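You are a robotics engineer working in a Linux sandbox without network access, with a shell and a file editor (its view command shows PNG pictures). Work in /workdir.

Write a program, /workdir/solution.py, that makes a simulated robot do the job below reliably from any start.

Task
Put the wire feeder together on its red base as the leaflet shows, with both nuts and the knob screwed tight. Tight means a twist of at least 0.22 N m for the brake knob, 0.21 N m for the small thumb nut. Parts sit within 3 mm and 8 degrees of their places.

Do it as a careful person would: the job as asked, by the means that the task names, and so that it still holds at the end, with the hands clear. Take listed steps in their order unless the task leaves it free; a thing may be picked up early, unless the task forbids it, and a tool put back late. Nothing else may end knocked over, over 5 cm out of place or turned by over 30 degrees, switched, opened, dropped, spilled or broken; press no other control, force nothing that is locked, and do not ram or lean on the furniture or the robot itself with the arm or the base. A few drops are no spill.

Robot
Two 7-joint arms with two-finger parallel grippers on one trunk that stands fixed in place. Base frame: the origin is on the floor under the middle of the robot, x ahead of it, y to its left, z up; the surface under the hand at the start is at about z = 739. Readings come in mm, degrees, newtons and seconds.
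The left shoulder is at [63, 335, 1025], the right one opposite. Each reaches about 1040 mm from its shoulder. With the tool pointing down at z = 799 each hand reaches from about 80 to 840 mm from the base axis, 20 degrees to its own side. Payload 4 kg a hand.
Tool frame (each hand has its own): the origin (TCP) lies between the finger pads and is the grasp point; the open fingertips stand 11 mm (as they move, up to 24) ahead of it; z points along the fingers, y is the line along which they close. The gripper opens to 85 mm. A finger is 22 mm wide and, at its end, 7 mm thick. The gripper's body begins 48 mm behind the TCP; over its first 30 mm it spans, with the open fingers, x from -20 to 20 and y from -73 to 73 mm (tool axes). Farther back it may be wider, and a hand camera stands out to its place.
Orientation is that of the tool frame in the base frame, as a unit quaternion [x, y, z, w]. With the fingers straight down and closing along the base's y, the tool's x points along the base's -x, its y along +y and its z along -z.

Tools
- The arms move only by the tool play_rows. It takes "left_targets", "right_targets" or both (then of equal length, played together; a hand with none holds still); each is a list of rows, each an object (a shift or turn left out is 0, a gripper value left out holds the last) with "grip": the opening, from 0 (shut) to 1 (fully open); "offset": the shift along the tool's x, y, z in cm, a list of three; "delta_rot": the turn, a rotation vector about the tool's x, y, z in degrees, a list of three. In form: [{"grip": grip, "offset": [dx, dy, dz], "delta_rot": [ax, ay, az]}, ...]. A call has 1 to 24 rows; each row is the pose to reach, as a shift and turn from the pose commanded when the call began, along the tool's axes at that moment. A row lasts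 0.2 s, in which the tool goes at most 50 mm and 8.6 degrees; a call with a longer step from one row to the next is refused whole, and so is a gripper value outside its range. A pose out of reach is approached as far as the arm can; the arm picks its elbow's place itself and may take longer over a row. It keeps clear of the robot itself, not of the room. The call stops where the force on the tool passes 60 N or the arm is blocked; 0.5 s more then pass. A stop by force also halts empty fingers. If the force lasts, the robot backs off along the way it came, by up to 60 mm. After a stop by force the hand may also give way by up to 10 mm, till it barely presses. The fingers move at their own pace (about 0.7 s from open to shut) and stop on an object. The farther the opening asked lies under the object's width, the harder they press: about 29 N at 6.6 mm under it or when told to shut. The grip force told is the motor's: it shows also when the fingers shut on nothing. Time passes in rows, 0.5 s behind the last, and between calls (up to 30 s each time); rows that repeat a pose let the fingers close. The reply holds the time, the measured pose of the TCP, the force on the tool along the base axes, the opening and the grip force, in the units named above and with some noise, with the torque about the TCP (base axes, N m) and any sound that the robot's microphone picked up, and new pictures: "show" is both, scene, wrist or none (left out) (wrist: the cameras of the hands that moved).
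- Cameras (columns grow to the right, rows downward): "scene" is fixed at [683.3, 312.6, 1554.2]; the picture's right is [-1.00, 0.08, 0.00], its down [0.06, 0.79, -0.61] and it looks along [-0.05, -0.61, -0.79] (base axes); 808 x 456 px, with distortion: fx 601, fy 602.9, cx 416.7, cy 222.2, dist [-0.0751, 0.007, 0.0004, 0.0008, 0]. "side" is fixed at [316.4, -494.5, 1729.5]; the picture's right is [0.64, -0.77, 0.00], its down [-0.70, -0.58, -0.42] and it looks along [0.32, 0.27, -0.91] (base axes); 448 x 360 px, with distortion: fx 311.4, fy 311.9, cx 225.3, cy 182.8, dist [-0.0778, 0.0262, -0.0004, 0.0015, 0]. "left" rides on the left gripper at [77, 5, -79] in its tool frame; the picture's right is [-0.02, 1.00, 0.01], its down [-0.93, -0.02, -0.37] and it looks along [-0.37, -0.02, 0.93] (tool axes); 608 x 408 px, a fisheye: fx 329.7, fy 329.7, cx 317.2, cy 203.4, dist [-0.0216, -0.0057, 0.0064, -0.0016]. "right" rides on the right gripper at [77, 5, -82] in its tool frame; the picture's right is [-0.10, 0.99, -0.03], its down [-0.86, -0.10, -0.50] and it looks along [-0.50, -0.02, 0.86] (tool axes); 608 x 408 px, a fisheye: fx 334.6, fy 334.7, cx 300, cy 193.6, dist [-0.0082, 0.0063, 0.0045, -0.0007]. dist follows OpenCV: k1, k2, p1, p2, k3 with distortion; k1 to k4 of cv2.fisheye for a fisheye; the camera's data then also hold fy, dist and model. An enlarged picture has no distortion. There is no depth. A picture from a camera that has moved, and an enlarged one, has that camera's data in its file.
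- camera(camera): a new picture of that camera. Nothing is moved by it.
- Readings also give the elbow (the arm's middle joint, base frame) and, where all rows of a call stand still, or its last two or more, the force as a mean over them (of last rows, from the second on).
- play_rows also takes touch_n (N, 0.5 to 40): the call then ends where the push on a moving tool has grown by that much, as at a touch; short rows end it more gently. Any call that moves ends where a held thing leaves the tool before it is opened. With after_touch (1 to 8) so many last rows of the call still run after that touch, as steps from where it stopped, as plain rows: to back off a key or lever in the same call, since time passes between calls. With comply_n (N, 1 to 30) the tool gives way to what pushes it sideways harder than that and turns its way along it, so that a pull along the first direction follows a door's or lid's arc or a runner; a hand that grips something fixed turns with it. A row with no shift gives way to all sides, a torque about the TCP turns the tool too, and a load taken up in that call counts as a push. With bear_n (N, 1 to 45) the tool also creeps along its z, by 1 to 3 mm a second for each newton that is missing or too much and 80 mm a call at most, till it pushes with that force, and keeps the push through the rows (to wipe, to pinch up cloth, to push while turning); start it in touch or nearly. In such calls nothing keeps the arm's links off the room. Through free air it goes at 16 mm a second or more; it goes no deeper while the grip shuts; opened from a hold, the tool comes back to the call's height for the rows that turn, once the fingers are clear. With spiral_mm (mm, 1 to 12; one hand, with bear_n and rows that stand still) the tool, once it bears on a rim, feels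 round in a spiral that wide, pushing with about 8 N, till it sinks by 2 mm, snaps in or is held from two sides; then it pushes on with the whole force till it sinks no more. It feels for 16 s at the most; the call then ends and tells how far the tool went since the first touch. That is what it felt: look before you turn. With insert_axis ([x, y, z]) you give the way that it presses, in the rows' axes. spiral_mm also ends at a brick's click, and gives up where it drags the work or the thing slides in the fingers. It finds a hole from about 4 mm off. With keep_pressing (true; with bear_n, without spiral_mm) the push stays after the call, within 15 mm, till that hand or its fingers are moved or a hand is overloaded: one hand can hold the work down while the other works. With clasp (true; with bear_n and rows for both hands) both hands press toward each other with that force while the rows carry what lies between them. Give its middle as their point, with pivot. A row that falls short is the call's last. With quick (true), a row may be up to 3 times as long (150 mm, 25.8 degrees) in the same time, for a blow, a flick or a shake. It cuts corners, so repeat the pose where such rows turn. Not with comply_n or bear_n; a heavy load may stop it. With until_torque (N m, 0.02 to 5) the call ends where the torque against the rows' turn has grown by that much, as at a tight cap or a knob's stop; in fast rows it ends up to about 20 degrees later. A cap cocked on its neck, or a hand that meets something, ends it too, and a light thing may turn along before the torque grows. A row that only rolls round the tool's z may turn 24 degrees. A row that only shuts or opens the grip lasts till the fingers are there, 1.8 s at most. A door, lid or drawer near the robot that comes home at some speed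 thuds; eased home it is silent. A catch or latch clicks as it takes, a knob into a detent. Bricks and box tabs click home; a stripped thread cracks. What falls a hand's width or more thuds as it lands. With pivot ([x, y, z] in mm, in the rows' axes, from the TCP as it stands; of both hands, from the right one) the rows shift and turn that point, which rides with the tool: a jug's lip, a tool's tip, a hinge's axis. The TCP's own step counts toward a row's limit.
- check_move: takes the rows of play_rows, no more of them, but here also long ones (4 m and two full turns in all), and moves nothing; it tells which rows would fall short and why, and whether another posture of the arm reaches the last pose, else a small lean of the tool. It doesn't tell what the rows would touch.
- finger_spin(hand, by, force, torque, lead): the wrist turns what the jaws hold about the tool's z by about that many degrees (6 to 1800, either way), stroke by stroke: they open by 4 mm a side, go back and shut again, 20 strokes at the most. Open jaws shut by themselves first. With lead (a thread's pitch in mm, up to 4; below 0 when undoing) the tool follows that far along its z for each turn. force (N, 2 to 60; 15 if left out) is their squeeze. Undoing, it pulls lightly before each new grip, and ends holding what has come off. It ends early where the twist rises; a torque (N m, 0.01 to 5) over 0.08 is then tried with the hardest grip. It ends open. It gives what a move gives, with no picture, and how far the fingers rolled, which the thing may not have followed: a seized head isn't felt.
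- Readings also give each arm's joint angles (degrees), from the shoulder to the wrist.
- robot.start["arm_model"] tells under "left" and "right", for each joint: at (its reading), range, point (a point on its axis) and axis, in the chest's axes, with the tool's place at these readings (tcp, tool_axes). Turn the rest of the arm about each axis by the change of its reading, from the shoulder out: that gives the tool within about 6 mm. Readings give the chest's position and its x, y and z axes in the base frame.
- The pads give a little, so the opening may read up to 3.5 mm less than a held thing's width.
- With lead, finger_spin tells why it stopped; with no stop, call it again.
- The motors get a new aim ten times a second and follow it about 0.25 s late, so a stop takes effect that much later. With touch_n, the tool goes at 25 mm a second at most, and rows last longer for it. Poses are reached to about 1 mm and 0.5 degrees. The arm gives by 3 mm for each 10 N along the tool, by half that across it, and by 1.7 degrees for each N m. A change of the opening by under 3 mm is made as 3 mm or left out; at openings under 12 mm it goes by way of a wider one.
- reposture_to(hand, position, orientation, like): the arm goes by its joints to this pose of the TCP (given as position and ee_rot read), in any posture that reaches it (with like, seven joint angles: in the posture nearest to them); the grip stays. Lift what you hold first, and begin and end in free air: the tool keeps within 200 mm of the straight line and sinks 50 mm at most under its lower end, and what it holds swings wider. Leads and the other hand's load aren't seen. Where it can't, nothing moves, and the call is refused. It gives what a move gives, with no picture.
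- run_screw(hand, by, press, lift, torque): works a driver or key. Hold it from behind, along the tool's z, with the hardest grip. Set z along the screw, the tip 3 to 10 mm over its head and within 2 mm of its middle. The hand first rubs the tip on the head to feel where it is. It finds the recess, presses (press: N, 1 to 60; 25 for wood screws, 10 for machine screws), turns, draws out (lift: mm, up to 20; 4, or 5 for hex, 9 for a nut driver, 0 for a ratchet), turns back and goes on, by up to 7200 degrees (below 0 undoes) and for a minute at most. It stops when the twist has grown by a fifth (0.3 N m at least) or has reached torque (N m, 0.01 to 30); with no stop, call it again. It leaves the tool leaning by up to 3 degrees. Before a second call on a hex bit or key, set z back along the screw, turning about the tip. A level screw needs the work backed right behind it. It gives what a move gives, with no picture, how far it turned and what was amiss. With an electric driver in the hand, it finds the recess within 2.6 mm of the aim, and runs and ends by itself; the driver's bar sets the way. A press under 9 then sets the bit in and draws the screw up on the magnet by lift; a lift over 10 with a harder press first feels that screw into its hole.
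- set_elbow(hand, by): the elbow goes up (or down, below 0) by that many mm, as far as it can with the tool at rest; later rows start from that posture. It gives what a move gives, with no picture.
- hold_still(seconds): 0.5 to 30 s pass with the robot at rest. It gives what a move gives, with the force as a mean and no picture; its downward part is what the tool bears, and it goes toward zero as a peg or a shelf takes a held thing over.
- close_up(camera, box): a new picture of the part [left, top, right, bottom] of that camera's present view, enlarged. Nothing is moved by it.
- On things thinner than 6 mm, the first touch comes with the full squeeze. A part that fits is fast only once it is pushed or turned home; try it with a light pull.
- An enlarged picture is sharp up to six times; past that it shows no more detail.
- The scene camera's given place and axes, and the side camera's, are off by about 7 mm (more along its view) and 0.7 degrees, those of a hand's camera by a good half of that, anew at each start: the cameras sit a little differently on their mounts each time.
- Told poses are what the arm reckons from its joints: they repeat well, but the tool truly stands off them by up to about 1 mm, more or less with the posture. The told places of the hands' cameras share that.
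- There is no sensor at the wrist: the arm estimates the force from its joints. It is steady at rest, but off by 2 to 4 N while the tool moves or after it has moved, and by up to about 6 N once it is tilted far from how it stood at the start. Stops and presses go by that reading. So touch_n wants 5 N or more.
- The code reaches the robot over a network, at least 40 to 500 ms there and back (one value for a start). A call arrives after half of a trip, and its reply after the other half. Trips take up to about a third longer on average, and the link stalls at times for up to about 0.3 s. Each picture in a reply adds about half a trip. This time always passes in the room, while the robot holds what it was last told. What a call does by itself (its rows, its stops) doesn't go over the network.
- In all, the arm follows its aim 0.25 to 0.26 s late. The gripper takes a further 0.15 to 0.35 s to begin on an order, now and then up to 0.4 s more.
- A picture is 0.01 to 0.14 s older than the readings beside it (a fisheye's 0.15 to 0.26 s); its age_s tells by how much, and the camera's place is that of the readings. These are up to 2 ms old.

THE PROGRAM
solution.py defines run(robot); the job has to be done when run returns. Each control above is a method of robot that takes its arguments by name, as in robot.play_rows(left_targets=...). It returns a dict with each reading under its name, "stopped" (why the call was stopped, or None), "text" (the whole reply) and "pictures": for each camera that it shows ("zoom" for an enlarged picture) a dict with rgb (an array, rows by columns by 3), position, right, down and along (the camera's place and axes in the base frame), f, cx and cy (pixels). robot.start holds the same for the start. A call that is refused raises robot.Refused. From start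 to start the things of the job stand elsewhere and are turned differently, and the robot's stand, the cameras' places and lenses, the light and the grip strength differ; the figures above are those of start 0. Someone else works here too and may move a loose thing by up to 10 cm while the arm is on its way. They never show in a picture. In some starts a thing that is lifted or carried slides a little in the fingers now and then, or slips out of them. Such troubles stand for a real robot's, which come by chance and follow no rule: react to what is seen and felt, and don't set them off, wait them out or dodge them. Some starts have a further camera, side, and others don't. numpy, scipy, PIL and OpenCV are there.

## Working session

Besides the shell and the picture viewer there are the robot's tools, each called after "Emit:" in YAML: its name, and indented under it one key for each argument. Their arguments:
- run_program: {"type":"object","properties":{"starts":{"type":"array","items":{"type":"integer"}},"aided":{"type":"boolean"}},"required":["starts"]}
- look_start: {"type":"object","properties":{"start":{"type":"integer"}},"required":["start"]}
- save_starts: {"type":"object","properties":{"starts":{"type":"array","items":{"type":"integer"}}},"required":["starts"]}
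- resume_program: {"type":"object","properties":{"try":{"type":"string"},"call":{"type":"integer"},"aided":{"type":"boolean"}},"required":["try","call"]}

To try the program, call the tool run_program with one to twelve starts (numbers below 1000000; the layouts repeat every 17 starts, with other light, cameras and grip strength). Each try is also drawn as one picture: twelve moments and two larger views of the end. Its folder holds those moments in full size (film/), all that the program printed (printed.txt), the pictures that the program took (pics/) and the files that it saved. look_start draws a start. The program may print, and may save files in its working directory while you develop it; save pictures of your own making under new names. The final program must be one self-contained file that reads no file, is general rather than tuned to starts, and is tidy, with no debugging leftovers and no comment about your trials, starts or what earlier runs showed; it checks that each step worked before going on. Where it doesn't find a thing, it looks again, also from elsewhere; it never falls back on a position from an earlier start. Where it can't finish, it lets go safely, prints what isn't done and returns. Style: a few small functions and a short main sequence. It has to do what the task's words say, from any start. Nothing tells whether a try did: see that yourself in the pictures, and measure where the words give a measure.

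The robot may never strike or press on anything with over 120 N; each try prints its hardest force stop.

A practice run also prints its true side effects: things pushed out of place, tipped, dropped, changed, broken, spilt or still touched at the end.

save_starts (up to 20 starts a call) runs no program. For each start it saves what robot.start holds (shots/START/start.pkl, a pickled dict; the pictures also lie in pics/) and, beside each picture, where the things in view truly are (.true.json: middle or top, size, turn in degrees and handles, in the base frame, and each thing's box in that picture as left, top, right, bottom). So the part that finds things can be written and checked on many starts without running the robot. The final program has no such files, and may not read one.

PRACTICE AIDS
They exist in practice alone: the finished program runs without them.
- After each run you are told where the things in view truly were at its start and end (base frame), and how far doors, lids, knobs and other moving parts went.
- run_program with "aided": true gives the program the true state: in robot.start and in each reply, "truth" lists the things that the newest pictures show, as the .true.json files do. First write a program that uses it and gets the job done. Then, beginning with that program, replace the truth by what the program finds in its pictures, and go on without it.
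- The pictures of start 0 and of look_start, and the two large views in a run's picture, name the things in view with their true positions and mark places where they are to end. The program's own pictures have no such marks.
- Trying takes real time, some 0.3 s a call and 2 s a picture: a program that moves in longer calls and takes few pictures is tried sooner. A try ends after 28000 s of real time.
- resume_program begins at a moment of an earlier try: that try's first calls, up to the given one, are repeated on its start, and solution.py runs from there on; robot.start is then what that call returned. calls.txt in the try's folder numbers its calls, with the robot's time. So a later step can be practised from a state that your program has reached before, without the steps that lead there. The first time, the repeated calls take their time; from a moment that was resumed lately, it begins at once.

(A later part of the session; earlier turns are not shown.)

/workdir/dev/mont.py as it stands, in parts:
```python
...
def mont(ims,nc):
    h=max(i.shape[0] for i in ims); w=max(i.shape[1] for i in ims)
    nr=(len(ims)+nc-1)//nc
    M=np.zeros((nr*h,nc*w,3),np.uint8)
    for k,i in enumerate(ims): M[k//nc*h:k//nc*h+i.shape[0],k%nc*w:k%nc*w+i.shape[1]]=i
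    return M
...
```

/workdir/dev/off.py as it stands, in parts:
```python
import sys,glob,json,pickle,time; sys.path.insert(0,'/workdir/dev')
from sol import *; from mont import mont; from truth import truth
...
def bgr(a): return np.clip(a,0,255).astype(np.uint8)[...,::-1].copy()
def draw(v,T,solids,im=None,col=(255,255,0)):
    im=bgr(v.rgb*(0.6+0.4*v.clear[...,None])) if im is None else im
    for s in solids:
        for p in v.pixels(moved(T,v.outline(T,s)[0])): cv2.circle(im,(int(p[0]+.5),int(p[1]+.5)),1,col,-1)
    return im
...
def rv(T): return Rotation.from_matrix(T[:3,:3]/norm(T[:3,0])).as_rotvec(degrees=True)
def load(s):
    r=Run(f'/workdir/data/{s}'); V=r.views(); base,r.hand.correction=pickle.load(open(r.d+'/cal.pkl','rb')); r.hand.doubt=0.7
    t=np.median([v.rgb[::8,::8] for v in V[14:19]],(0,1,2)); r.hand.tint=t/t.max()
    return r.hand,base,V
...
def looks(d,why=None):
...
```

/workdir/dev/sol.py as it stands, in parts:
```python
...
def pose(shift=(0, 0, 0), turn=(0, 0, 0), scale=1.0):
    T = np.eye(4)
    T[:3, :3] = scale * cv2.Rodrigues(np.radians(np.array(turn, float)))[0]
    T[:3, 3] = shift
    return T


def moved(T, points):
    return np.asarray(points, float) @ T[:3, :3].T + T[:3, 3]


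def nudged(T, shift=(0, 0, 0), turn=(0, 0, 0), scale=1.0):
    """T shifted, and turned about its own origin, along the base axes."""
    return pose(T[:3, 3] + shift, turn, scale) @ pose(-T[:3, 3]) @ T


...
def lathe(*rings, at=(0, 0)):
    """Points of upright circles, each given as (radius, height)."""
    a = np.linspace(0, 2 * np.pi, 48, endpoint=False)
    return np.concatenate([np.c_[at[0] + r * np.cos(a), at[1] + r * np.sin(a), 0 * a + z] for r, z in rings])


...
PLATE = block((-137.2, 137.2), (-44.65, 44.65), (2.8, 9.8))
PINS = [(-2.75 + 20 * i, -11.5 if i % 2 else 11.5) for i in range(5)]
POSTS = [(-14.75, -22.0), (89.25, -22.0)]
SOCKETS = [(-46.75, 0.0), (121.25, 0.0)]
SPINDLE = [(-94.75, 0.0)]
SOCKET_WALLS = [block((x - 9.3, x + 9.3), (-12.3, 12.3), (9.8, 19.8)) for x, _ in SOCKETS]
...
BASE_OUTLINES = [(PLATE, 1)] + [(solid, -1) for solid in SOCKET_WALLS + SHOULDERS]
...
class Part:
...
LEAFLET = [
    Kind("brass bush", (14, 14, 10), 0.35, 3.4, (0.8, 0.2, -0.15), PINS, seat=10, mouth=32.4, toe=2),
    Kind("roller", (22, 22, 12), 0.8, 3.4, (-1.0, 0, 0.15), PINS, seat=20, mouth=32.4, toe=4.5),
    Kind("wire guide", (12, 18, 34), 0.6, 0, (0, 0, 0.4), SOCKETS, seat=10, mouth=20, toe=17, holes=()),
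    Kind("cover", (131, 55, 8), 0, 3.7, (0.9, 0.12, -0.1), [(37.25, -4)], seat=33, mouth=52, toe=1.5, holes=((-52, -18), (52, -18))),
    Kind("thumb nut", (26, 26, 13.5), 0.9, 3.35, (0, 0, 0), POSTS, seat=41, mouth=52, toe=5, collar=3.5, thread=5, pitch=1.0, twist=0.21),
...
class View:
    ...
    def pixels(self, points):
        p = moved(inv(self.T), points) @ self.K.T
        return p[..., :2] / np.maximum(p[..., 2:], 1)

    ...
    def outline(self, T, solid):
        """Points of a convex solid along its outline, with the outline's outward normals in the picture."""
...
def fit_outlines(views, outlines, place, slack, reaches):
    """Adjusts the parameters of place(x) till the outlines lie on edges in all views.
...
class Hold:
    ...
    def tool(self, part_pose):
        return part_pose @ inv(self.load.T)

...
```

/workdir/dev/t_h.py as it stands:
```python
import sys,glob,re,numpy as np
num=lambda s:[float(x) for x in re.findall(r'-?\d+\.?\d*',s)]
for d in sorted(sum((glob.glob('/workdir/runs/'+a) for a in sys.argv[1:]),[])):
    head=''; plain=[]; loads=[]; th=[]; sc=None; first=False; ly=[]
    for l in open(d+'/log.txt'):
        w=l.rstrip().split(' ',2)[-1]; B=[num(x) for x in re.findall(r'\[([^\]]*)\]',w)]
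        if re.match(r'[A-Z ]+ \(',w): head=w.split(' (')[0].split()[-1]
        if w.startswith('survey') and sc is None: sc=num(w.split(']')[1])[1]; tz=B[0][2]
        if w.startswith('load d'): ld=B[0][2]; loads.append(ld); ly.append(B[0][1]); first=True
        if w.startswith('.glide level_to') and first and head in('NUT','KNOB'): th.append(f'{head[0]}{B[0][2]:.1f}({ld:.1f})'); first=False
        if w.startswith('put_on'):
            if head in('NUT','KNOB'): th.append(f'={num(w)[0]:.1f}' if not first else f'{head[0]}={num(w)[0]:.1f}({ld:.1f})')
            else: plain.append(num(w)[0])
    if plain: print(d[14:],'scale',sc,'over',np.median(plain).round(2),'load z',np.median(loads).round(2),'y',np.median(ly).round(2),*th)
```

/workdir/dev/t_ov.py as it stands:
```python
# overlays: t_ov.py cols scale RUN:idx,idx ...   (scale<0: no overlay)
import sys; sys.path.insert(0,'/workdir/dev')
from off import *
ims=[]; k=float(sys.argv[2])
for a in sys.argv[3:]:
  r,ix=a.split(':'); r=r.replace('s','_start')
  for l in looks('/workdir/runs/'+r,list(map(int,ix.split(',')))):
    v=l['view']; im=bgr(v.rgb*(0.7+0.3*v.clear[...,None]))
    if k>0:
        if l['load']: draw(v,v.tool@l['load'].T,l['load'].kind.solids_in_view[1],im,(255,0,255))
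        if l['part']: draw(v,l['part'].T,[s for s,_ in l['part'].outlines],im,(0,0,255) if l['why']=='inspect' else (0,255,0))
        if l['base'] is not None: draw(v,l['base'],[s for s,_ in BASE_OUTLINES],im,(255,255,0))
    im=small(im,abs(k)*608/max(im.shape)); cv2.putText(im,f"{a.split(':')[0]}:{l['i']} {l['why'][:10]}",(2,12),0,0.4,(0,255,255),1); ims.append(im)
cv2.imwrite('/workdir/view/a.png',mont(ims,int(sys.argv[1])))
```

```bash
cd /workdir && python3 dev/t_ov.py 4 0.55 026s33:111,113,116 026s34:112 026s32:141,143,146 026s43:131; grep -h "" runs/026_start33/calls.txt | sed -n 620,623p; ls runs/026_start33
```

```text
620 1273.1 s play_rows
621 1280.4 s play_rows
622 1281.6 s play_rows
623 1283.1 s play_rows
cal.pkl
calls.txt
film
film.png
log.txt
looks.pkl
pics
printed.txt
solution.py
start.pkl
state103.pkl
state126.pkl
state147.pkl
state181.pkl
state202.pkl
state223.pkl
state244.pkl
state265.pkl
state299.pkl
state320.pkl
state355.pkl
state392.pkl
state480.pkl
state554.pkl
state579.pkl
state602.pkl
state61.pkl
state628.pkl
state82.pkl
```

View /workdir/view/a.png

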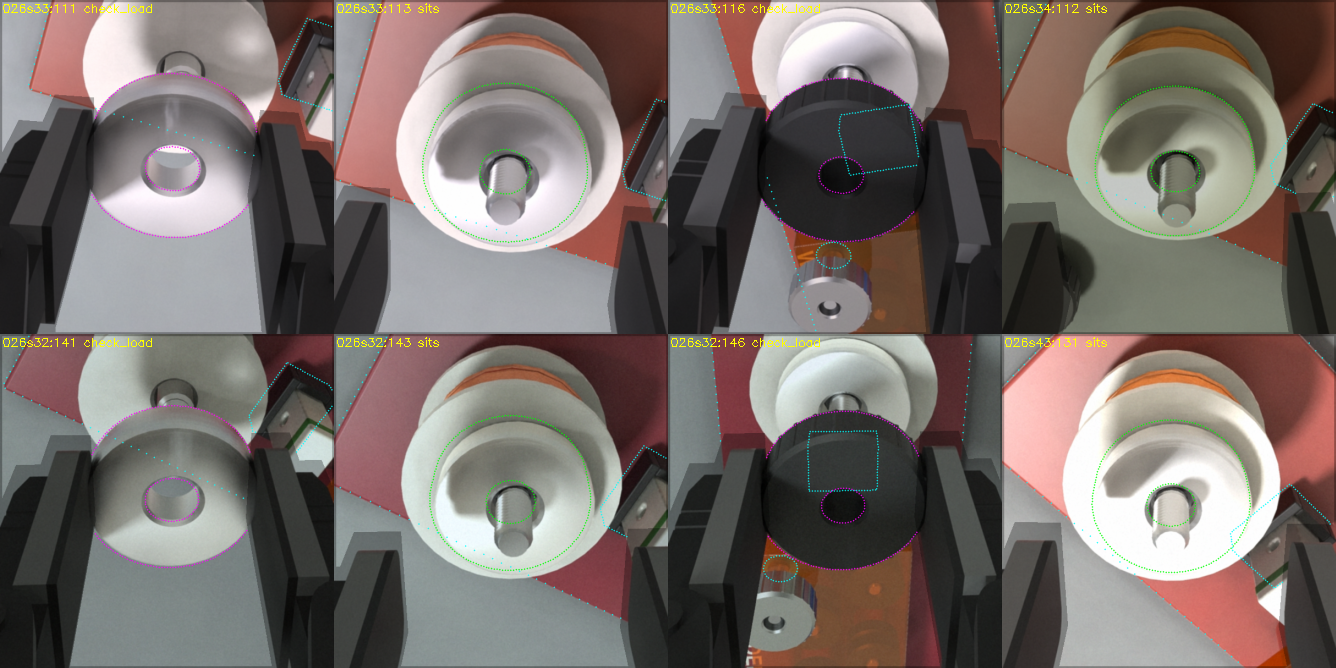

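```bash
cd /workdir && cat > dev/t_places.py <<'E'
import sys; sys.path.insert(0,'/workdir/dev')
from off import *
R=[]
for d in sorted(sum((glob.glob('/workdir/runs/'+a) for a in sys.argv[1:]),[])):
    for l in looks(d,'sits'):
        p,v=l['part'],l['view']
        T,sup=fit_outlines([v],p.outlines,lambda x:nudged(p.T,(*x,0)),(2,2),(24,12,6,4))
        if sup.mean()<0.7: continue
        sc=norm(l['base'][:3,0]); dd=(T-p.T)[:3,3]
        R.append((d[14:],LEAFLET.index(p.kind),round(l['seat'][0,3],2),sc,(dd@l['base'][:3,:3]/sc)[:2],(dd@v.tool[:3,:3])[:2]))
pickle.dump(R,open('/tmp/places.pkl','wb'))
for key in sorted({r[1:3] for r in R}):
    a=np.array([r[4] for r in R if r[1:3]==key]); s=np.array([r[3] for r in R if r[1:3]==key])
    print(LEAFLET[key[0]].name,key[1],len(a),'mean',a.mean(0),'sd',a.std(0),'slope/5%',np.polyfit(s-1,a,1)[0]*.05)
for d in sorted({r[0] for r in R}):
    a=np.array([r[5] for r in R if r[0]==d and r[1]<5]); print(d,len(a),'tool',a.mean(0),a.std(0))
E
python3 dev/t_places.py '020*' '026*'
```

```text
brass bush -2.75 5 mean [0.13 0.1 ] sd [0.18 0.27] slope/5% [ 0.09 -0.07]
brass bush 17.25 5 mean [0.28 0.06] sd [0.34 0.28] slope/5% [-0.11  0.27]
brass bush 37.25 5 mean [0.05 0.24] sd [0.13 0.21] slope/5% [-0.11  0.06]
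brass bush 57.25 4 mean [ 0.32 -0.04] sd [0.19 0.06] slope/5% [-0.1   0.05]
brass bush 77.25 4 mean [0.04 0.14] sd [0.11 0.28] slope/5% [ 0.04 -0.07]
roller -2.75 6 mean [ 0.22 -0.05] sd [0.18 0.13] slope/5% [ 0.04 -0.01]
roller 17.25 6 mean [0.13 0.13] sd [0.26 0.24] slope/5% [0.03 0.25]
roller 37.25 6 mean [-0.04  0.11] sd [0.32 0.35] slope/5% [-0.12 -0.21]
roller 57.25 6 mean [0.18 0.06] sd [0.24 0.21] slope/5% [-0.06 -0.02]
roller 77.25 6 mean [ 0.03 -0.09] sd [0.17 0.13] slope/5% [0.12 0.1 ]
wire guide -46.75 6 mean [0.43 0.01] sd [0.39 0.38] slope/5% [-0.3  0.3]
wire guide 121.25 6 mean [0.01 0.16] sd [0.29 0.43] slope/5% [-0.32  0.31]
cover 37.25 4 mean [-0.32 -0.09] sd [0.56 0.36] slope/5% [1.1  0.19]
thumb nut -14.75 5 mean [ 0.66 -0.12] sd [0.17 0.2 ] slope/5% [ 0.24 -0.36]
thumb nut 89.25 5 mean [ 0.95 -0.35] sd [0.11 0.27] slope/5% [-0.16 -0.59]
cork ring -94.75 5 mean [ 0.41 -0.08] sd [0.3  0.23] slope/5% [ 0.28 -0.1 ]
spool -94.75 3 mean [ 0.11 -0.04] sd [0.19 0.05] slope/5% [ 0.37 -0.08]
pressure ring -94.75 5 mean [ 0.96 -0.35] sd [0.51 0.45] slope/5% [ 0.59 -0.51]
brake knob -94.75 5 mean [0.68 0.06] sd [0.38 0.09] slope/5% [-0.33 -0.07]
026_start29 12 tool [-0.28  0.17] [0.4  0.19]
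026_start32 15 tool [-0.17  0.12] [0.34 0.24]
026_start33 11 tool [-0.29  0.13] [0.38 0.2 ]
026_start34 14 tool [0.02 0.27] [0.45 0.17]
026_start43 15 tool [-0.08  0.04] [0.39 0.26]
026_start45 12 tool [-0.22  0.35] [0.44 0.25]
```

```bash
cd /workdir && cat > dev/t_pins.py <<'E'
import sys; sys.path.insert(0,'/workdir/dev')
from off import *
items=[('pin',at,[lathe((3,10),(3,31),(2,32.4),at=at)]) for at in PINS]+[('post',at,[lathe((6,10),(6,33),at=at)]) for at in POSTS]+[('stud',at,[lathe((3,40),(3,51.5),(2.5,52),at=at)]) for at in POSTS]+[('sp5',at,[lathe((5,10),(5,53),at=at)]) for at in SPINDLE]+[('sp4',at,[lathe((4,60),(4,71.5),(3.4,72),at=at)]) for at in SPINDLE]+[('sock',at,[w]) for at,w in zip(SOCKETS,SOCKET_WALLS)]+[('plate',(0,0),[PLATE])]
R={i:[] for i in range(len(items))}
for s in range(17):
    hand,base,V=load(s)
    for i,(n,at,solids) in enumerate(items):
        T,sup=fit_outlines(V[14:19],[(x,1 if n=='plate' else -1) for x in solids],lambda x:base@pose((*x,0)),(2,2),(4,3,3))
        R[i].append([*(inv(base)@T)[:2,3],sup[0]])
for i,(n,at,_) in enumerate(items): print(n,at,np.median(R[i],0),np.std(R[i],0))
E
python3 dev/t_pins.py
```

```text
pin (-2.75, 11.5) [-0.42  0.18  0.29] [0.5  0.28 0.03]
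pin (17.25, -11.5) [-0.54 -0.05  0.33] [0.42 0.25 0.02]
pin (37.25, 11.5) [-0.66 -0.01  0.34] [0.35 0.19 0.02]
pin (57.25, -11.5) [-0.79 -0.12  0.34] [0.1  0.21 0.02]
pin (77.25, 11.5) [-0.7  -0.04  0.33] [0.1  0.18 0.02]
post (-14.75, -22.0) [0.16 0.1  0.43] [0.08 0.12 0.03]
post (89.25, -22.0) [0.13 0.08 0.4 ] [0.09 0.07 0.03]
stud (-14.75, -22.0) [0.39 0.19 0.33] [0.29 0.18 0.03]
stud (89.25, -22.0) [0.08 0.09 0.45] [0.15 0.12 0.04]
sp5 (-94.75, 0.0) [0.21 0.09 0.19] [0.23 0.19 0.03]
sp4 (-94.75, 0.0) [0.68 0.1  0.49] [0.25 0.16 0.08]
sock (-46.75, 0.0) [0.05 0.02 0.68] [0.08 0.08 0.08]
sock (121.25, 0.0) [0.24 0.03 0.56] [0.26 0.05 0.09]
plate (0, 0) [-0.13 -0.03  0.92] [0.1  0.03 0.03]
```

```bash
cd /workdir && cat > /tmp/v.py <<'E'
import sys; sys.path.insert(0,'/workdir/dev')
from off import *
ims=[]
for s in (3,15):
  hand,base,V=load(s)
  for at,solids,z in [(SPINDLE[0],[lathe((5,10),(5,53),at=SPINDLE[0]),lathe((3.4,72),at=SPINDLE[0])],42),(POSTS[1],[lathe((6,10),(6,33),at=POSTS[1]),lathe((2.5,52),at=POSTS[1]),lathe((2,32.4),at=PINS[4]),lathe((3,10),at=PINS[4]),lathe((2,32.4),at=PINS[3])],30)]:
    for v in V[14:19]:
        c=v.pixels(moved(base,(at[0]-(10 if z==30 else 0),at[1]*.4,z))); k=2.2 if z>30 else 2.6; M=np.array([[k,0,130-k*c[0]],[0,k,130-k*c[1]]])
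        im=cv2.warpAffine(bgr(v.rgb),M,(260,260),flags=cv2.INTER_CUBIC)
        for so in solids:
            for p in v.pixels(moved(base,v.outline(base,so)[0]))[::2]:
                q=M@(*p,1); cv2.circle(im,(int(q[0]+.5),int(q[1]+.5)),0,(0,255,0),-1)
        ims.append(im)
cv2.imwrite('/workdir/view/a.png',mont(ims,5))
E
python3 /tmp/v.py
```

```text
(no output)
```

View /workdir/view/a.png

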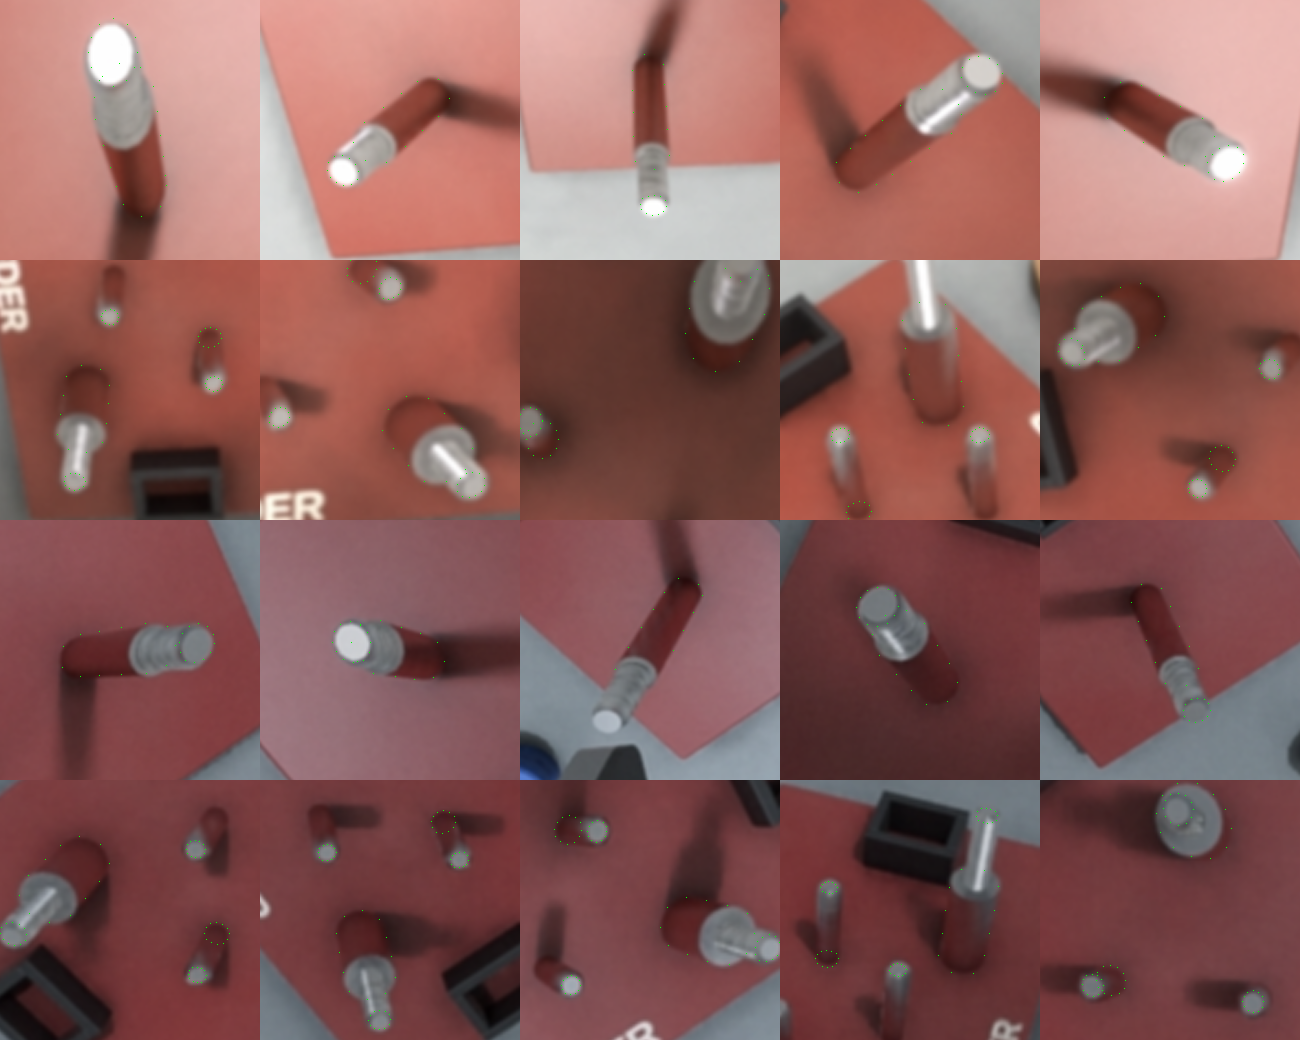

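```bash
cd /workdir && cat > dev/t_pins.py <<'E'
import sys; sys.path.insert(0,'/workdir/dev')
from off import *
items=[('pin',at,2,32.4) for at in PINS]+[('post',at,6,33) for at in POSTS]+[('stud',at,2.5,52) for at in POSTS]+[('sp4',at,3.4,72) for at in SPINDLE]+[('sp5',at,5,53) for at in SPINDLE]
R={i:[] for i in range(len(items))}
for s in range(17):
    hand,base,V=load(s)
    for i,(n,at,r,z) in enumerate(items):
        T,sup=fit_outlines(V[14:19],[(lathe((r,0)),0)],lambda x:base@pose(x[:3]+(*at,z),scale=1+x[3]),(2,2,2,.1),(4,3,3,3))
        D=inv(base)@T; R[i].append([*D[:3,3],r*norm(D[:3,0]),sup[0]])
for i,(n,at,*_) in enumerate(items): print(n,at,np.median(R[i],0),np.std(R[i],0))
print(np.array(R[9]).T)
E
python3 dev/t_pins.py
```

```text
pin (-2.75, 11.5) [-2.62 11.6  32.35  2.08  1.  ] [0.05 0.08 0.23 0.03 0.01]
pin (17.25, -11.5) [ 17.33 -11.46  32.36   2.09   0.99] [0.07 0.09 0.23 0.03 0.01]
pin (37.25, 11.5) [37.31 11.58 32.4   2.1   0.99] [0.07 0.07 0.19 0.03 0.01]
pin (57.25, -11.5) [ 57.29 -11.45  32.3    2.11   0.99] [0.09 0.08 0.21 0.04 0.01]
pin (77.25, 11.5) [77.28 11.59 32.35  2.16  0.99] [0.09 0.05 0.23 0.04 0.01]
post (-14.75, -22.0) [-14.62 -21.92  33.35   6.06   0.95] [0.06 0.09 0.23 0.03 0.02]
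post (89.25, -22.0) [ 89.25 -21.92  33.39   6.06   0.92] [0.12 0.07 0.23 0.03 0.02]
stud (-14.75, -22.0) [-14.61 -21.94  53.45   1.98   0.93] [0.08 0.12 0.22 0.04 0.03]
stud (89.25, -22.0) [ 89.23 -21.93  53.21   2.04   0.88] [0.22 0.11 0.57 0.34 0.05]
sp4 (-94.75, 0.0) [-94.54   0.04  72.59   3.     0.96] [0.11 0.12 0.15 0.02 0.03]
sp5 (-94.75, 0.0) [-94.51   0.1   53.52   5.01   0.85] [0.12 0.13 0.25 0.05 0.03]
[[-94.47 -94.5  -94.63 -94.43 -94.46 -94.63 -94.57 -94.45 -94.61 -94.61 -94.53 -94.65 -94.39 -94.56 -94.83 -94.54 -94.45]
 [  0.04  -0.12   0.11  -0.21   0.28   0.13  -0.09  -0.03   0.03   0.17  -0.06   0.08  -0.06   0.04   0.02   0.16   0.13]
 [ 72.73  72.54  72.55  72.74  72.6   72.53  72.76  72.59  72.67  72.62  72.7   72.56  72.82  72.56  72.17  72.57  72.34]
 [  2.98   2.98   2.98   3.05   3.01   3.02   2.99   3.01   2.98   3.02   3.     3.     2.97   2.99   3.     3.02   3.01]
 [  0.89   1.     0.97   0.98   0.99   0.96   0.96   0.95   0.96   0.92   1.     0.95   0.96   0.92   0.95   0.92   0.95]]
```

```bash
cd /workdir && cat > /tmp/v.py <<'E'
import sys; sys.path.insert(0,'/workdir/dev')
from off import *
ims=[]
TIPS=[lathe((2.1,32.35),at=a) for a in PINS]+[lathe((2,53.4),at=a) for a in POSTS]+[lathe((3,72.6),at=(-94.55,0))]
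for r,i in (('026_start33',112),('026_start32',142),('026_start29',30),('026_start29',103)):
    a,b=looks('/workdir/runs/'+r,[i,i+1]); v=a['view']
    im=bgr(v.rgb); draw(v,b['base'],[s for s,_ in BASE_OUTLINES],im)
    for s in TIPS:
        for p in v.pixels(moved(b['base'],s))[::6]: cv2.circle(im,(int(p[0]+.5),int(p[1]+.5)),0,(0,255,0),-1)
    ims.append(im); print(r,a['why'],rv(a['correction']),a['correction'][:3,3])
cv2.imwrite('/workdir/view/a.png',mont(ims,2))
E
python3 /tmp/v.py
```

```text
026_start33 check_base [-0.06  0.03  0.09] [-0.01  5.43  3.98]
026_start32 check_base [-0.   -0.19 -0.26] [-0.56 -0.17  3.08]
026_start29 check_base [ 0.5   0.13 -0.02] [-0.59  0.83  1.32]
026_start29 check_base [ 0.5   0.13 -0.02] [-0.59  0.83  1.32]
```

View /workdir/view/a.png

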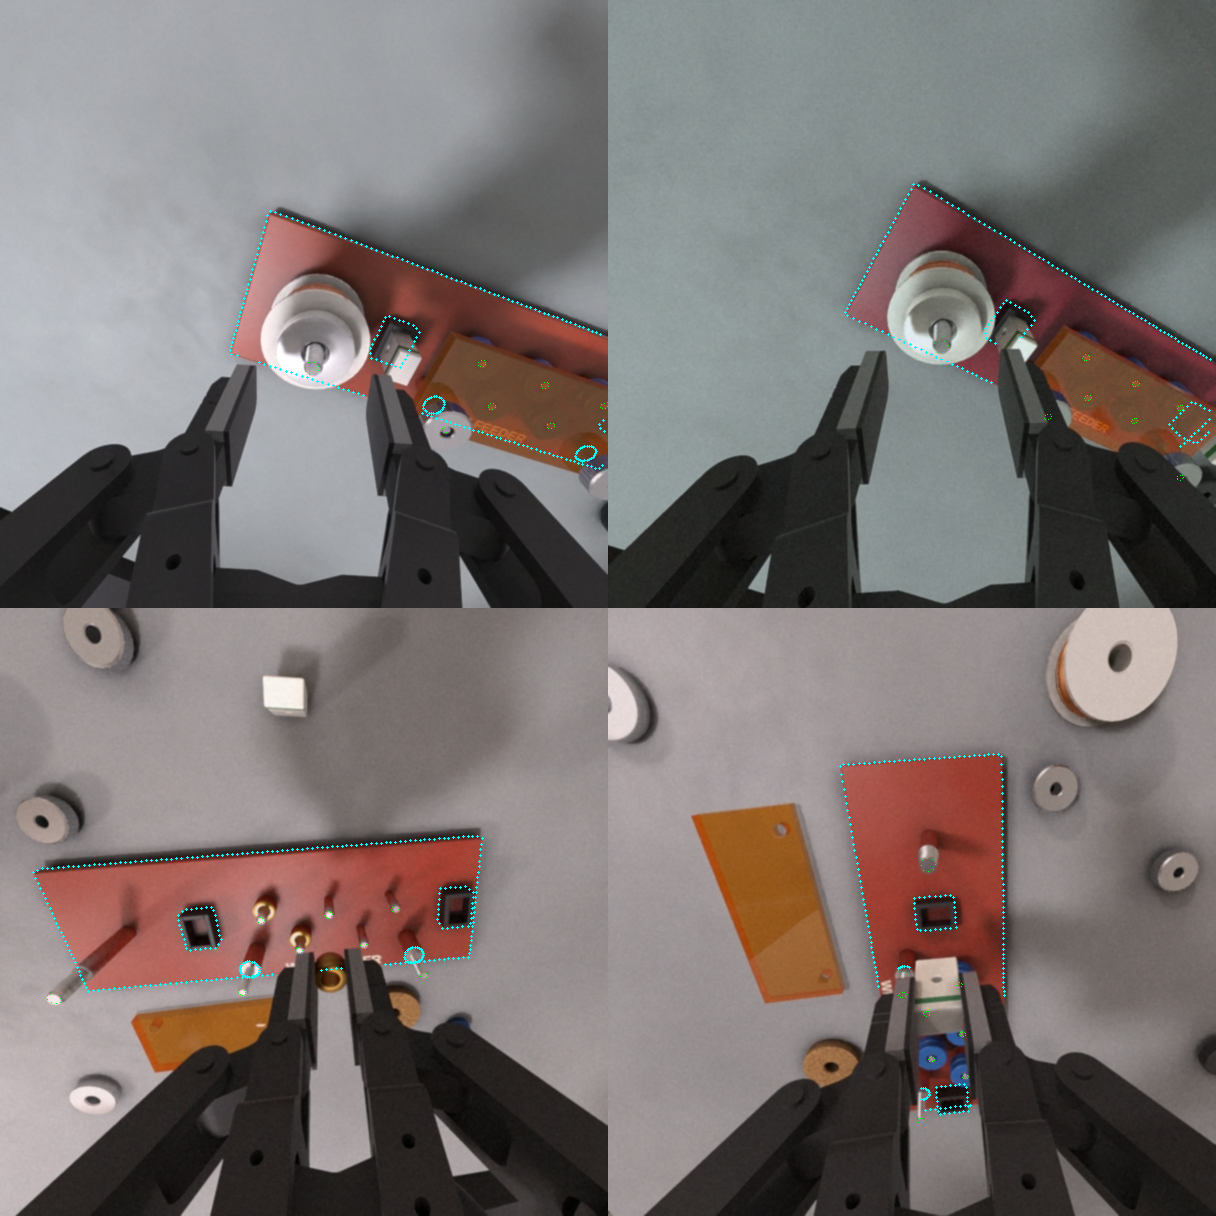

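```bash
cd /workdir && cat > /tmp/v.py <<'E'
import sys; sys.path.insert(0,'/workdir/dev')
from off import *
TIP=lathe((3,72.6),at=(-94.55,0))
for d in sorted(glob.glob('/workdir/runs/026*')):
    L=pickle.load(open(d+'/looks.pkl','rb'))
    for i,l in enumerate(L):
        if l['why']=='sits' and l['part'][0] in (5,6,7):
            a,b=looks(d,[i-1,i]); out=[]
            for q in a,b:
                T,sup=fit_outlines([q['view']],[(TIP,0)],lambda x:b['base']@pose((*x,0)),(2,2),(4,3) if q is a else (16,8,4))
                out+=[(inv(b['base'])@T)[:2,3],sup]
            p=b['part'];T,sup=fit_outlines([b['view']],p.outlines,lambda x:p.T@pose((*x,0)),(2,2),(24,12,6,4))
            print(d[14:],p.kind.name[:5],*out,'part',(inv(p.T)@T)[:2,3],(b['view'].T-a['view'].T)[:3,3])
E
python3 /tmp/v.py
```

```text
026_start32 cork  [ 0.6  -0.21] [0.98] [ 0.73 -0.23] [0.99] part [ 0.53 -0.27] [-0.  0.  0.]
026_start32 spool [ 0.33 -0.19] [0.94] [ 0.53 -0.14] [0.94] part [ 0.21 -0.01] [-0. -0.  0.]
026_start32 press [ 0.58 -0.3 ] [0.82] [ 0.73 -0.3 ] [0.92] part [ 1.58 -0.71] [-0. -0.  0.]
026_start33 cork  [ 0.57 -0.29] [0.98] [ 0.67 -0.37] [0.99] part [ 0.37 -0.28] [0.  0.  0.1]
026_start33 spool [ 0.4  -0.28] [0.9] [ 0.57 -0.28] [0.94] part [ 0.25 -0.1 ] [0.  0.  0.1]
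026_start33 press [ 0.47 -0.41] [0.82] [ 0.74 -0.47] [0.92] part [ 1.33 -0.9 ] [0.  0.  0.1]
026_start34 cork  [ 0.38 -0.14] [0.98] [ 0.6  -0.34] [0.99] part [0.77 0.06] [-0.  -0.   0.1]
026_start34 spool [ 0.29 -0.26] [0.9] [ 0.43 -0.26] [0.94] part [0.37 0.14] [0.  0.  0.1]
026_start34 press [ 0.3  -0.13] [0.9] [ 0.52 -0.19] [0.98] part [ 0.32 -0.09] [ 0.  0. -0.]
026_start43 cork  [-0.07 -0.22] [0.98] [ 0.13 -0.25] [0.99] part [-0.15 -0.18] [-0.   0.   0.1]
026_start43 spool [-0.1   0.03] [0.98] [-0.04 -0.17] [0.98] part [-0.17  0.  ] [-0.  -0.   0.1]
026_start43 press [-0.05 -0.36] [0.62] [ 0.09 -0.29] [0.63] part [ 0.99 -0.3 ] [-0. -0. -0.]
026_start45 cork  [ 0.16 -0.02] [0.94] [0.36 0.01] [0.99] part [0.46 0.3 ] [-0.   0.   0.1]
026_start45 spool [ 0.21 -0.06] [0.9] [ 0.39 -0.07] [0.94] part [0.31 0.18] [0.  0.  0.1]
026_start45 press [0.31 0.11] [0.94] [0.41 0.04] [0.98] part [0.46 0.31] [-0.  0.  0.]
```

```bash
cd /workdir
cat > dev/t_off.py <<'E'
import sys,glob,re,numpy as np
np.set_printoptions(suppress=True,linewidth=220,precision=2)
num=lambda s:[float(x) for x in re.findall(r'-?\d+\.?\d*',s)]
for d in sorted(sum((glob.glob('/workdir/runs/'+a) for a in sys.argv[1:]),[])):
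    S={};k=0
    for l in open(d+'/log.txt'):
        w=l.rstrip().split(' ',2)[-1]; B=[num(x) for x in re.findall(r'\[([^\]]*)\]',w)]
        if w.startswith('take'): k=0
        if w.startswith('.glide'):
            n=w.split()[1]
            if n=='take': k+=1; n+=str(k)
            if max(map(abs,B[0][:2]))<1.5: S.setdefault(n,[]).append(B[0]+B[1])
    print(d[14:],*(f'{n} {np.median(S[n],0)[:3]}±{np.std(S[n],0)[:2].mean():.2f}' for n in('take1','take2','put_on','level_to') if n in S))
E
python3 dev/t_off.py '026*'; grep "load d\|take tilt" runs/026_start29/log.txt | cut -c1-60 | paste - - | head -14
```

```text
026_start29 take1 [-0.06 -0.05 -0.32]±0.27 take2 [-0.16 -0.03 -0.08]±0.25 put_on [-0.06 -0.04  0.21]±0.23 level_to [ 0.   -0.22  0.9 ]±0.27
026_start32 take1 [-0.16  0.04 -0.32]±0.29 take2 [-0.2  -0.16 -0.16]±0.24 put_on [-0.03 -0.04  0.1 ]±0.28 level_to [ 0.04 -0.35  0.43]±0.35
026_start33 take1 [-0.06  0.09 -0.26]±0.26 take2 [-0.09  0.04 -0.06]±0.29 put_on [ 0.   -0.14  0.03]±0.28 level_to [ 0.07 -0.19  0.23]±0.29
026_start34 take1 [ 0.    0.07 -0.02]±0.24 take2 [0.   0.05 0.01]±0.19 put_on [0.04 0.11 0.25]±0.22 level_to [0.03 0.   0.55]±0.27
026_start43 take1 [-0.04 -0.11  0.08]±0.25 take2 [-0.12 -0.04 -0.01]±0.25 put_on [0.02 0.11 0.13]±0.22 level_to [-0.01 -0.1   0.63]±0.30
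026_start45 take1 [-0.09  0.07 -0.14]±0.29 take2 [-0.03  0.02 -0.18]±0.25 put_on [-0.04 -0.05  0.1 ]±0.23 level_to [0.03 0.   0.6 ]±0.31
c65 z19 take tilt 0.0 open 14.0 q [1. 37. 0. 117. 0. 26. -0.	c74 z21 load d [0. 0.07 -1.09] [0. -0. 0.] sup [0.99 0.93] w
c86 z24 take tilt 0.0 open 14.0 q [-19. 40. 0. 107. 0. 32. -	c95 z26 load d [0. 0.08 -1.23] [0. -0. -0.] sup [0.98 0.95] 
c107 z29 take tilt 0.0 open 14.0 q [6. 63. 0. 52. 0. 65. -0.	c116 z31 load d [0. 0.08 -0.58] [0. -0. -0.] sup [0.99 0.93]
c130 z34 take tilt 10.0 open 14.0 q [25. 69. 0. 39. 0. 62. -	c143 z35 take tilt 0.0 open 14.0 q [20. 65. 0. 47. 0. 68. -0
c154 z37 load d [-0. 0.06 -1.08] [-0. 0. -0.] sup [0.98 0.93	c166 z40 take tilt 20.0 open 14.0 q [-22. 69. 0. 43. 0. 48. 
c179 z41 take tilt 0.0 open 14.0 q [-9. 60. 0. 59. 0. 61. -0	c188 z43 load d [0. 0.09 -1.25] [0. -0. 0.] sup [0.99 0.93] 
c200 z46 take tilt 0.0 open 14.0 q [-6. 38. 0. 112. 0. 30. -	c209 z48 load d [0. 0.05 -0.97] [-0. 0. -0.] sup [0.99 0.96]
c221 z51 take tilt 0.0 open 14.0 q [-30. 53. 0. 75. -0. 52. 	c230 z53 load d [0. 0.03 -1.06] [-0. 0. 0.] sup [0.98 0.96] 
c244 z56 take tilt 0.0 open 14.0 q [28. 65. 0. 47. 0. 68. -0	c299 z71 take tilt 0.0 open 14.0 q [23. 60. 0. 59. 0. 61. -0
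c310 z73 load d [-0. 0.07 -1.69] [-0. 0. 0.] sup [0.99 0.99]	c322 z76 take tilt 0.0 open 14.0 q [-20. 66. 0. 46. 0. 69. -
c376 z91 take tilt 0.0 open 14.0 q [-11. 59. 0. 62. 0. 59. -	c385 z93 load d [0. 0.08 -1.26] [0. 0. -0.] sup [0.99 0.99] 
c397 z96 take tilt 28.0 open 14.0 q [-24. 53. 0. 84. 30. 18.	c410 z97 take tilt 0.0 open 14.0 q [-15. 56. 0. 70. 0. 55. -
c419 z99 load d [0. 0.09 -1.64] [0. 0. 0.] sup [0.98 0.94] w	c431 z102 take tilt 0.0 open 14.0 q [-1. 64. 0. 48. -0. 68. 
c440 z104 load d [-0. 0.05 -0.73] [0. 0. 0.] sup [0.99] w -0	c450 z106 load d [0. 0.04 1.92] [0. -0. -0.] sup [0.99] w -0
```

```bash
cd /workdir && cat > dev/t_cal.py <<'E'
import sys; sys.path.insert(0,'/workdir/dev')
from off import *
PINS2=[(-2.7+20*i,-11.5 if i%2 else 11.5) for i in range(5)]; P2=[(-14.7,-22),(89.3,-22)]
TIPS=[lathe((2.1,32.35),at=a) for a in PINS2]+[lathe((2,53.4),at=a) for a in P2]+[lathe((3,72.6),at=(-94.65,0))]
SH=[lathe((6.05,33.35),at=a) for a in P2]
NEW=[(PLATE,1)]+[(s,-1) for s in SOCKET_WALLS]+[(s,0) for s in SH+TIPS]
for d in sorted(sum((glob.glob('/workdir/runs/'+a) for a in sys.argv[1:]),[])):
    L=pickle.load(open(d+'/looks.pkl','rb')); n=max(i for i,l in enumerate(L[:25]) if l['why']=='calibrate')+1
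    LL=list(looks(d,range(n+1))); base=LL[-1]['base']; C=LL[-1]['correction']; V=[l['view'] for l in LL[:-1]]; hand=V[0].hand
    for v in V: v.hand=hand
    def place(x):
        hand.correction=C@pose(x[5:8],x[8:]); return nudged(base,x[:3],(0,0,x[3]),1+x[4])
    b,sup=fit_outlines(V,NEW,place,(10,10,10,5,.05,5,5,5,1,1,1),(4,3,3))
    D=hand.mount@hand.correction@inv(hand.mount@C)
    print(d[14:],'z',base[2,3].round(1),'base d',(b-base)[:3,3],'scale',round(norm(base[:3,0]),4),round(norm(b[:3,0]),4),'at tcp',D[:3,3],rv(D),'sup',sup.mean().round(2))
    if len(sys.argv)==2:
      for v in V[-5:]:
        T,sup=fit_outlines([v],NEW,lambda x:nudged(b,x[:3],x[3:]),(3,3,3,2,2,2),(4,3,3)); print('    ',(T-b)[:3,3]@v.tool[:3,:3],rv(T@inv(b))@v.tool[:3,:3],sup.mean().round(2))
E
python3 dev/t_cal.py '026*29';  python3 dev/t_cal.py '026*' '020*'
```

```text
026_start29 z 743.8 base d [ 0.02 -0.04 -0.31] scale 0.9502 0.9505 at tcp [0.08 0.03 0.13] [-0.01 -0.01  0.  ] sup 0.89
     [-0.18 -0.22 -0.6 ] [-0.2   0.14 -0.01] 0.89
     [ 0.35 -0.09 -0.31] [0.08 0.33 0.01] 0.92
     [ 0.01 -0.07 -0.25] [ 0.15 -0.05 -0.02] 0.89
     [0.19 0.38 0.72] [ 0.02 -0.2   0.05] 0.9
     [ 0.11  0.15 -0.24] [-0.37  0.06 -0.01] 0.92
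020_start10 z 734.6 base d [ 0.01 -0.01 -0.12] scale 1.0746 1.0744 at tcp [-0.03 -0.03  0.09] [ 0.    0.01 -0.  ] sup 0.9
020_start13 z 733.0 base d [ 0.04  0.04 -0.24] scale 1.0689 1.0682 at tcp [0.08 0.03 0.34] [-0.   -0.01 -0.01] sup 0.91
020_start21 z 738.8 base d [ 0.08 -0.08 -0.17] scale 1.0134 1.0138 at tcp [ 0.03  0.02 -0.02] [-0.    0.01  0.  ] sup 0.89
020_start22 z 734.0 base d [ 0.06 -0.02 -0.23] scale 1.018 1.018 at tcp [0.06 0.05 0.2 ] [ 0.   -0.01  0.  ] sup 0.93
020_start23 z 748.1 base d [ 0.05  0.02 -0.05] scale 1.0817 1.0822 at tcp [-0.06  0.09 -0.09] [0.02 0.02 0.01] sup 0.91
020_start24 z 740.6 base d [ 0.09 -0.08 -0.33] scale 1.0285 1.029 at tcp [ 0.1  -0.01  0.12] [-0.02 -0.01 -0.  ] sup 0.91
020_start25 z 736.1 base d [ 0.04 -0.02 -0.02] scale 0.9975 0.9983 at tcp [-0.01 -0.02 -0.19] [-0.    0.02  0.01] sup 0.89
020_start3 z 732.9 base d [ 0. -0.  0.] scale 1.0829 1.0829 at tcp [-0.11  0.04 -0.1 ] [0.01 0.03 0.  ] sup 0.87
026_start29 z 743.8 base d [ 0.02 -0.04 -0.31] scale 0.9502 0.9505 at tcp [0.08 0.03 0.13] [-0.01 -0.01  0.  ] sup 0.89
026_start32 z 745.7 base d [ 0.08 -0.03 -0.21] scale 1.0347 1.0349 at tcp [0.09 0.02 0.02] [-0.   -0.01 -0.  ] sup 0.9
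026_start33 z 744.1 base d [ 0.06 -0.06 -0.28] scale 1.0525 1.0531 at tcp [0.09 0.03 0.03] [ 0.   -0.01 -0.  ] sup 0.9
026_start34 z 739.6 base d [ 0.04 -0.09 -0.21] scale 1.007 1.0071 at tcp [ 0.04 -0.08  0.12] [-0.02 -0.   -0.01] sup 0.89
026_start43 z 732.6 base d [-0.01 -0.05 -0.08] scale 0.9919 0.9924 at tcp [ 0.07  0.08 -0.04] [ 0.   -0.01  0.01] sup 0.9
026_start45 z 731.9 base d [ 0.06  0.03 -0.12] scale 1.0303 1.0301 at tcp [ 0.01 -0.04  0.1 ] [-0. -0. -0.] sup 0.91
```

```bash
cd /workdir && cat > dev/t_cb.py <<'E'
import sys; sys.path.insert(0,'/workdir/dev')
from off import *
PINS2=[(-2.7+20*i,-11.5 if i%2 else 11.5) for i in range(5)]; P2=[(-14.7,-22),(89.3,-22)]
TIPS=[lathe((2.1,32.35),at=a) for a in PINS2]+[lathe((2,53.4),at=a) for a in P2]+[lathe((3,72.6),at=(-94.65,0))]
SH=[lathe((6.05,33.35),at=a) for a in P2]
NEW=[(PLATE,1)]+[(s,-1) for s in SOCKET_WALLS]+[(s,0) for s in SH+TIPS]
for d in sorted(sum((glob.glob('/workdir/runs/'+a) for a in sys.argv[1:]),[])):
    L=pickle.load(open(d+'/looks.pkl','rb')); ix=[i for i,l in enumerate(L) if l['why']=='check_base' and len(l['fitted'])<8]; R=[];Q=[]
    for l in looks(d,ix):
        v,b=l['view'],l['base']
        T,sup=fit_outlines([v],NEW,lambda x:nudged(b,x[:3],x[3:]),(3,3,3,2,2,2),(6,4,3,3)); R.append([*(T-b)[:3,3]@v.tool[:3,:3],*rv(T@inv(b))@v.tool[:3,:3]])
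        T,sup=fit_outlines([v],NEW,lambda x:nudged(b,x[:3],(0,0,x[3])),(3,3,3,2),(6,4,3,3)); Q.append((T-b)[:3,3]@v.tool[:3,:3])
    ix=[i for i,l in enumerate(L) if l['why']=='check_load' and l['load'][0] in(1,5,6,7)]; P=[]
    for l in looks(d,ix):
        v,p=l['view'],l['load']
        T,sup=fit_outlines([v],Part(p.kind,v.tool@p.T).outlines,lambda x:v.tool@nudged(p.T,x),(3,3,3),(32,16,8,5)); P.append((inv(v.tool)@T-p.T)[:3,3])
    ix=[i for i,l in enumerate(L) if l['why']=='inspect' and l['part'][0] in(1,5,6,7)]; I=[]
    for l in looks(d,ix):
        v,p=l['view'],l['part']
        T,sup=fit_outlines([v],p.outlines,lambda x:nudged(p.T,x),(3,3,3),(16,10,6,4))
        if sup.mean()>.7: I.append((T-p.T)[:3,3]@v.tool[:3,:3])
    print(d[14:],'6dof',np.median(R,0),'4dof',np.median(Q,0),'load',np.median(P,0),'insp',np.median(I,0))
E
(python3 dev/t_cb.py '026*' > /tmp/a.txt & python3 dev/t_cb.py '020*' > /tmp/b.txt; wait; cat /tmp/a.txt /tmp/b.txt)
```

```text
026_start29 6dof [-0.03  0.21 -0.37  0.18  0.24  0.07] 4dof [-0.04  0.22 -0.41] load [-0.19  0.07 -1.23] insp [-0.33  0.66 -1.03]
026_start32 6dof [-0.12  0.05  0.09  0.22  0.03  0.06] 4dof [-0.04  0.07 -0.07] load [0.01 0.29 0.1 ] insp [-0.31  0.46 -0.18]
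026_start33 6dof [ 0.04  0.09 -0.02  0.22  0.04  0.07] 4dof [ 0.01  0.08 -0.16] load [ 0.49  0.18 -0.27] insp [ 0.14 -0.08 -0.4 ]
026_start34 6dof [-0.11  0.    0.2   0.09  0.    0.03] 4dof [-0.1  -0.02  0.18] load [-0.02 -0.04  0.18] insp [-0.03  0.41 -0.07]
026_start43 6dof [-0.05 -0.04  0.16 -0.03  0.12  0.02] 4dof [-0.08 -0.03  0.13] load [-0.17 -0.11 -0.27] insp [-0.45 -0.16  0.01]
026_start45 6dof [-0.06  0.01  0.06  0.16 -0.13  0.03] 4dof [-0.03  0.07  0.09] load [-0.44  0.07 -0.15] insp [ 0.36  0.25 -0.23]
020_start10 6dof [ 0.02  0.05 -0.09  0.12  0.01 -0.03] 4dof [ 0.05  0.11 -0.12] load [ 0.56  0.19 -0.05] insp [ 0.05  0.26 -0.51]
020_start13 6dof [-0.16 -0.09  0.11 -0.18  0.08 -0.06] 4dof [-0.2  -0.09  0.08] load [ 0.46 -0.56 -0.49] insp [-0.22 -0.06 -0.43]
020_start21 6dof [-0.14  0.13  0.09  0.15  0.04  0.07] 4dof [-0.1   0.09  0.03] load [ 0.01  0.2  -0.23] insp [-0.41  0.35 -0.06]
020_start22 6dof [ 0.02  0.05 -0.13  0.11  0.12  0.04] 4dof [-0.05  0.08 -0.1 ] load [ 0.28 -0.13  0.11] insp [-0.03  0.1  -0.61]
020_start23 6dof [ 0.12 -0.02 -0.12  0.11 -0.17  0.01] 4dof [ 0.17  0.03 -0.09] load [ 0.35  0.29 -0.51] insp [ 0.19  0.32 -0.5 ]
020_start24 6dof [-0.08  0.13  0.11  0.2   0.05  0.06] 4dof [-0.09  0.17  0.05] load [ 0.32 -0.13  0.  ] insp [-0.33  0.3  -0.27]
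020_start25 6dof [-0.06  0.06  0.04  0.11  0.07  0.04] 4dof [-0.09  0.04  0.03] load [0.09 0.34 0.03] insp [ 0.1   0.08 -0.31]
020_start3 6dof [ 0.01 -0.07 -0.2  -0.02  0.03 -0.04] 4dof [-0.06 -0.07 -0.19] load [ 0.26 -0.18 -0.23] insp [-0.11  0.17 -0.79]
```

```bash
cd /workdir && awk '$1>="c147" && $1<="c181" && length($1)==4' runs/026_start43/log.txt | sed 's/the force on the tool changed by as much as was asked; the commanded pose now lies on the row.s line, as far along as the tool/TOUCH/' | cut -c1-230; sed -n 165,170p runs/026_start43/calls.txt; python3 dev/t_ov.py 3 0.7 026s43:37,38,39,40,41
```

```text
c147 z35 .glide take off [0.31 0.54 0.43] rot [0.06 0.03 0.1] F [0.2, -1.4, -0.6] q3 -1.1
c147 z35 set_down [565.52 120. 737.91] 1
c149 z35 .glide set_down off [0. 0.47 0.63] rot [0.13 -0.02 -0.03] F [1.0, -0.4, 0.8] q3 -0.2
c150 z35 .glide set_down off [-0.1 -0.23 0.53] rot [0.1 0.1 -0.17] F [-0.1, 0.5, 1.8] q3 -0.2
c152 z35 .glide let_go off [0.02 0.28 -0.31] rot [0.14 -0.01 -0.14] F [1.2, -0.7, 0.2] q3 -0.3
c156 z36 inspect [565.34 120.12] moved [-0.19 0.12] up 1 sup [0.97 0.78] True
c156 z36 take tilt 0.0 open 14.0 q [42. 67. 0. 46. 0. 67. -0.]
c157 z36 .glide take off [-0.04 0.08 -0.55] rot [0. 0. -0.22] F [1.8, 1.3, -0.1] q3 0.1
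c158 z36 .glide take off [-0.64 -0.32 -0.53] rot [0. 0. -0.22] F [1.8, -0.4, 0.7] q3 0.0
c160 z36 .glide take off [-0.04 0.28 -0.13] rot [0. 0. -0.22] F [2.5, 0.4, -0.5] q3 -0.1
c163 z37 base d [0.26 0.17] 0.0 sup [0.77 0.65 0.19 0.42 0.95] True
c165 z38 load d [0. -0.11 -0.25] [0. -0. 0.] sup [0.99 0.99] w -0.3 None
c166 z38 .glide put_on off [-0.23 0.13 -0.52] rot [0.02 -0.23 -0.06] F [1.5, 0.3, -0.7] q3 0.1
c167 z38 stop: play_rows stopped in row 16 (right hand): TOUCH g [593.2 -207. 774.8] [-1.5 -0.6 1.3]
c167 z38 .glide level_to off [-0.95 -0.35 6.1] rot [0.02 -0.23 -0.06] F [-1.5, -0.6, 1.3] q3 0.1
c168 z38 stop: play_rows stopped in row 10 (right hand): the force on the tool passed its limit at 60 N (the readings are from after the stop); the commanded pose is now the measured on [596.8 -206.7 766.9] [-0.1 -0.2 -0.1]
c169 z38 .glide level_to off [-0.2 -0.1 -0.] rot [0. -0. -0.] F [1.6, 0.1, -1.5] q3 0.2
c169 z38 put_on: over seat -0.0
c171 z38 .glide let_go off [-0.09 -0.2 -0.22] rot [0. -0. -0.] F [1.4, 0.4, -0.2] q3 0.1
c173 z39 base d [1.41 0.61] 0.36 sup [0.77 0.6 0.22 0.54 0.5] True
c175 z40 height 0.75 sup [0.54 0.74] True
c175 z40 BRASS BUSH (77.25, 11.5)
c179 z41 inspect [787.83 -166.46] moved [-0.17 0.54] up 1 sup [0.99 0.81] True
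c180 z41 take tilt 10.0 open 14.0 q [15. 72. 0. 35. 7. 65. -40.]
c181 z41 .glide take off [-0.37 -0.26 0.11] rot [-0.15 -0.03 0.09] F [1.3, 0.9, -0.6] q3 1.6
165 304.5 s close_up
166 307.4 s play_rows
167 311.2 s play_rows
168 325.6 s play_rows
169 327.1 s play_rows
170 328.4 s play_rows
```

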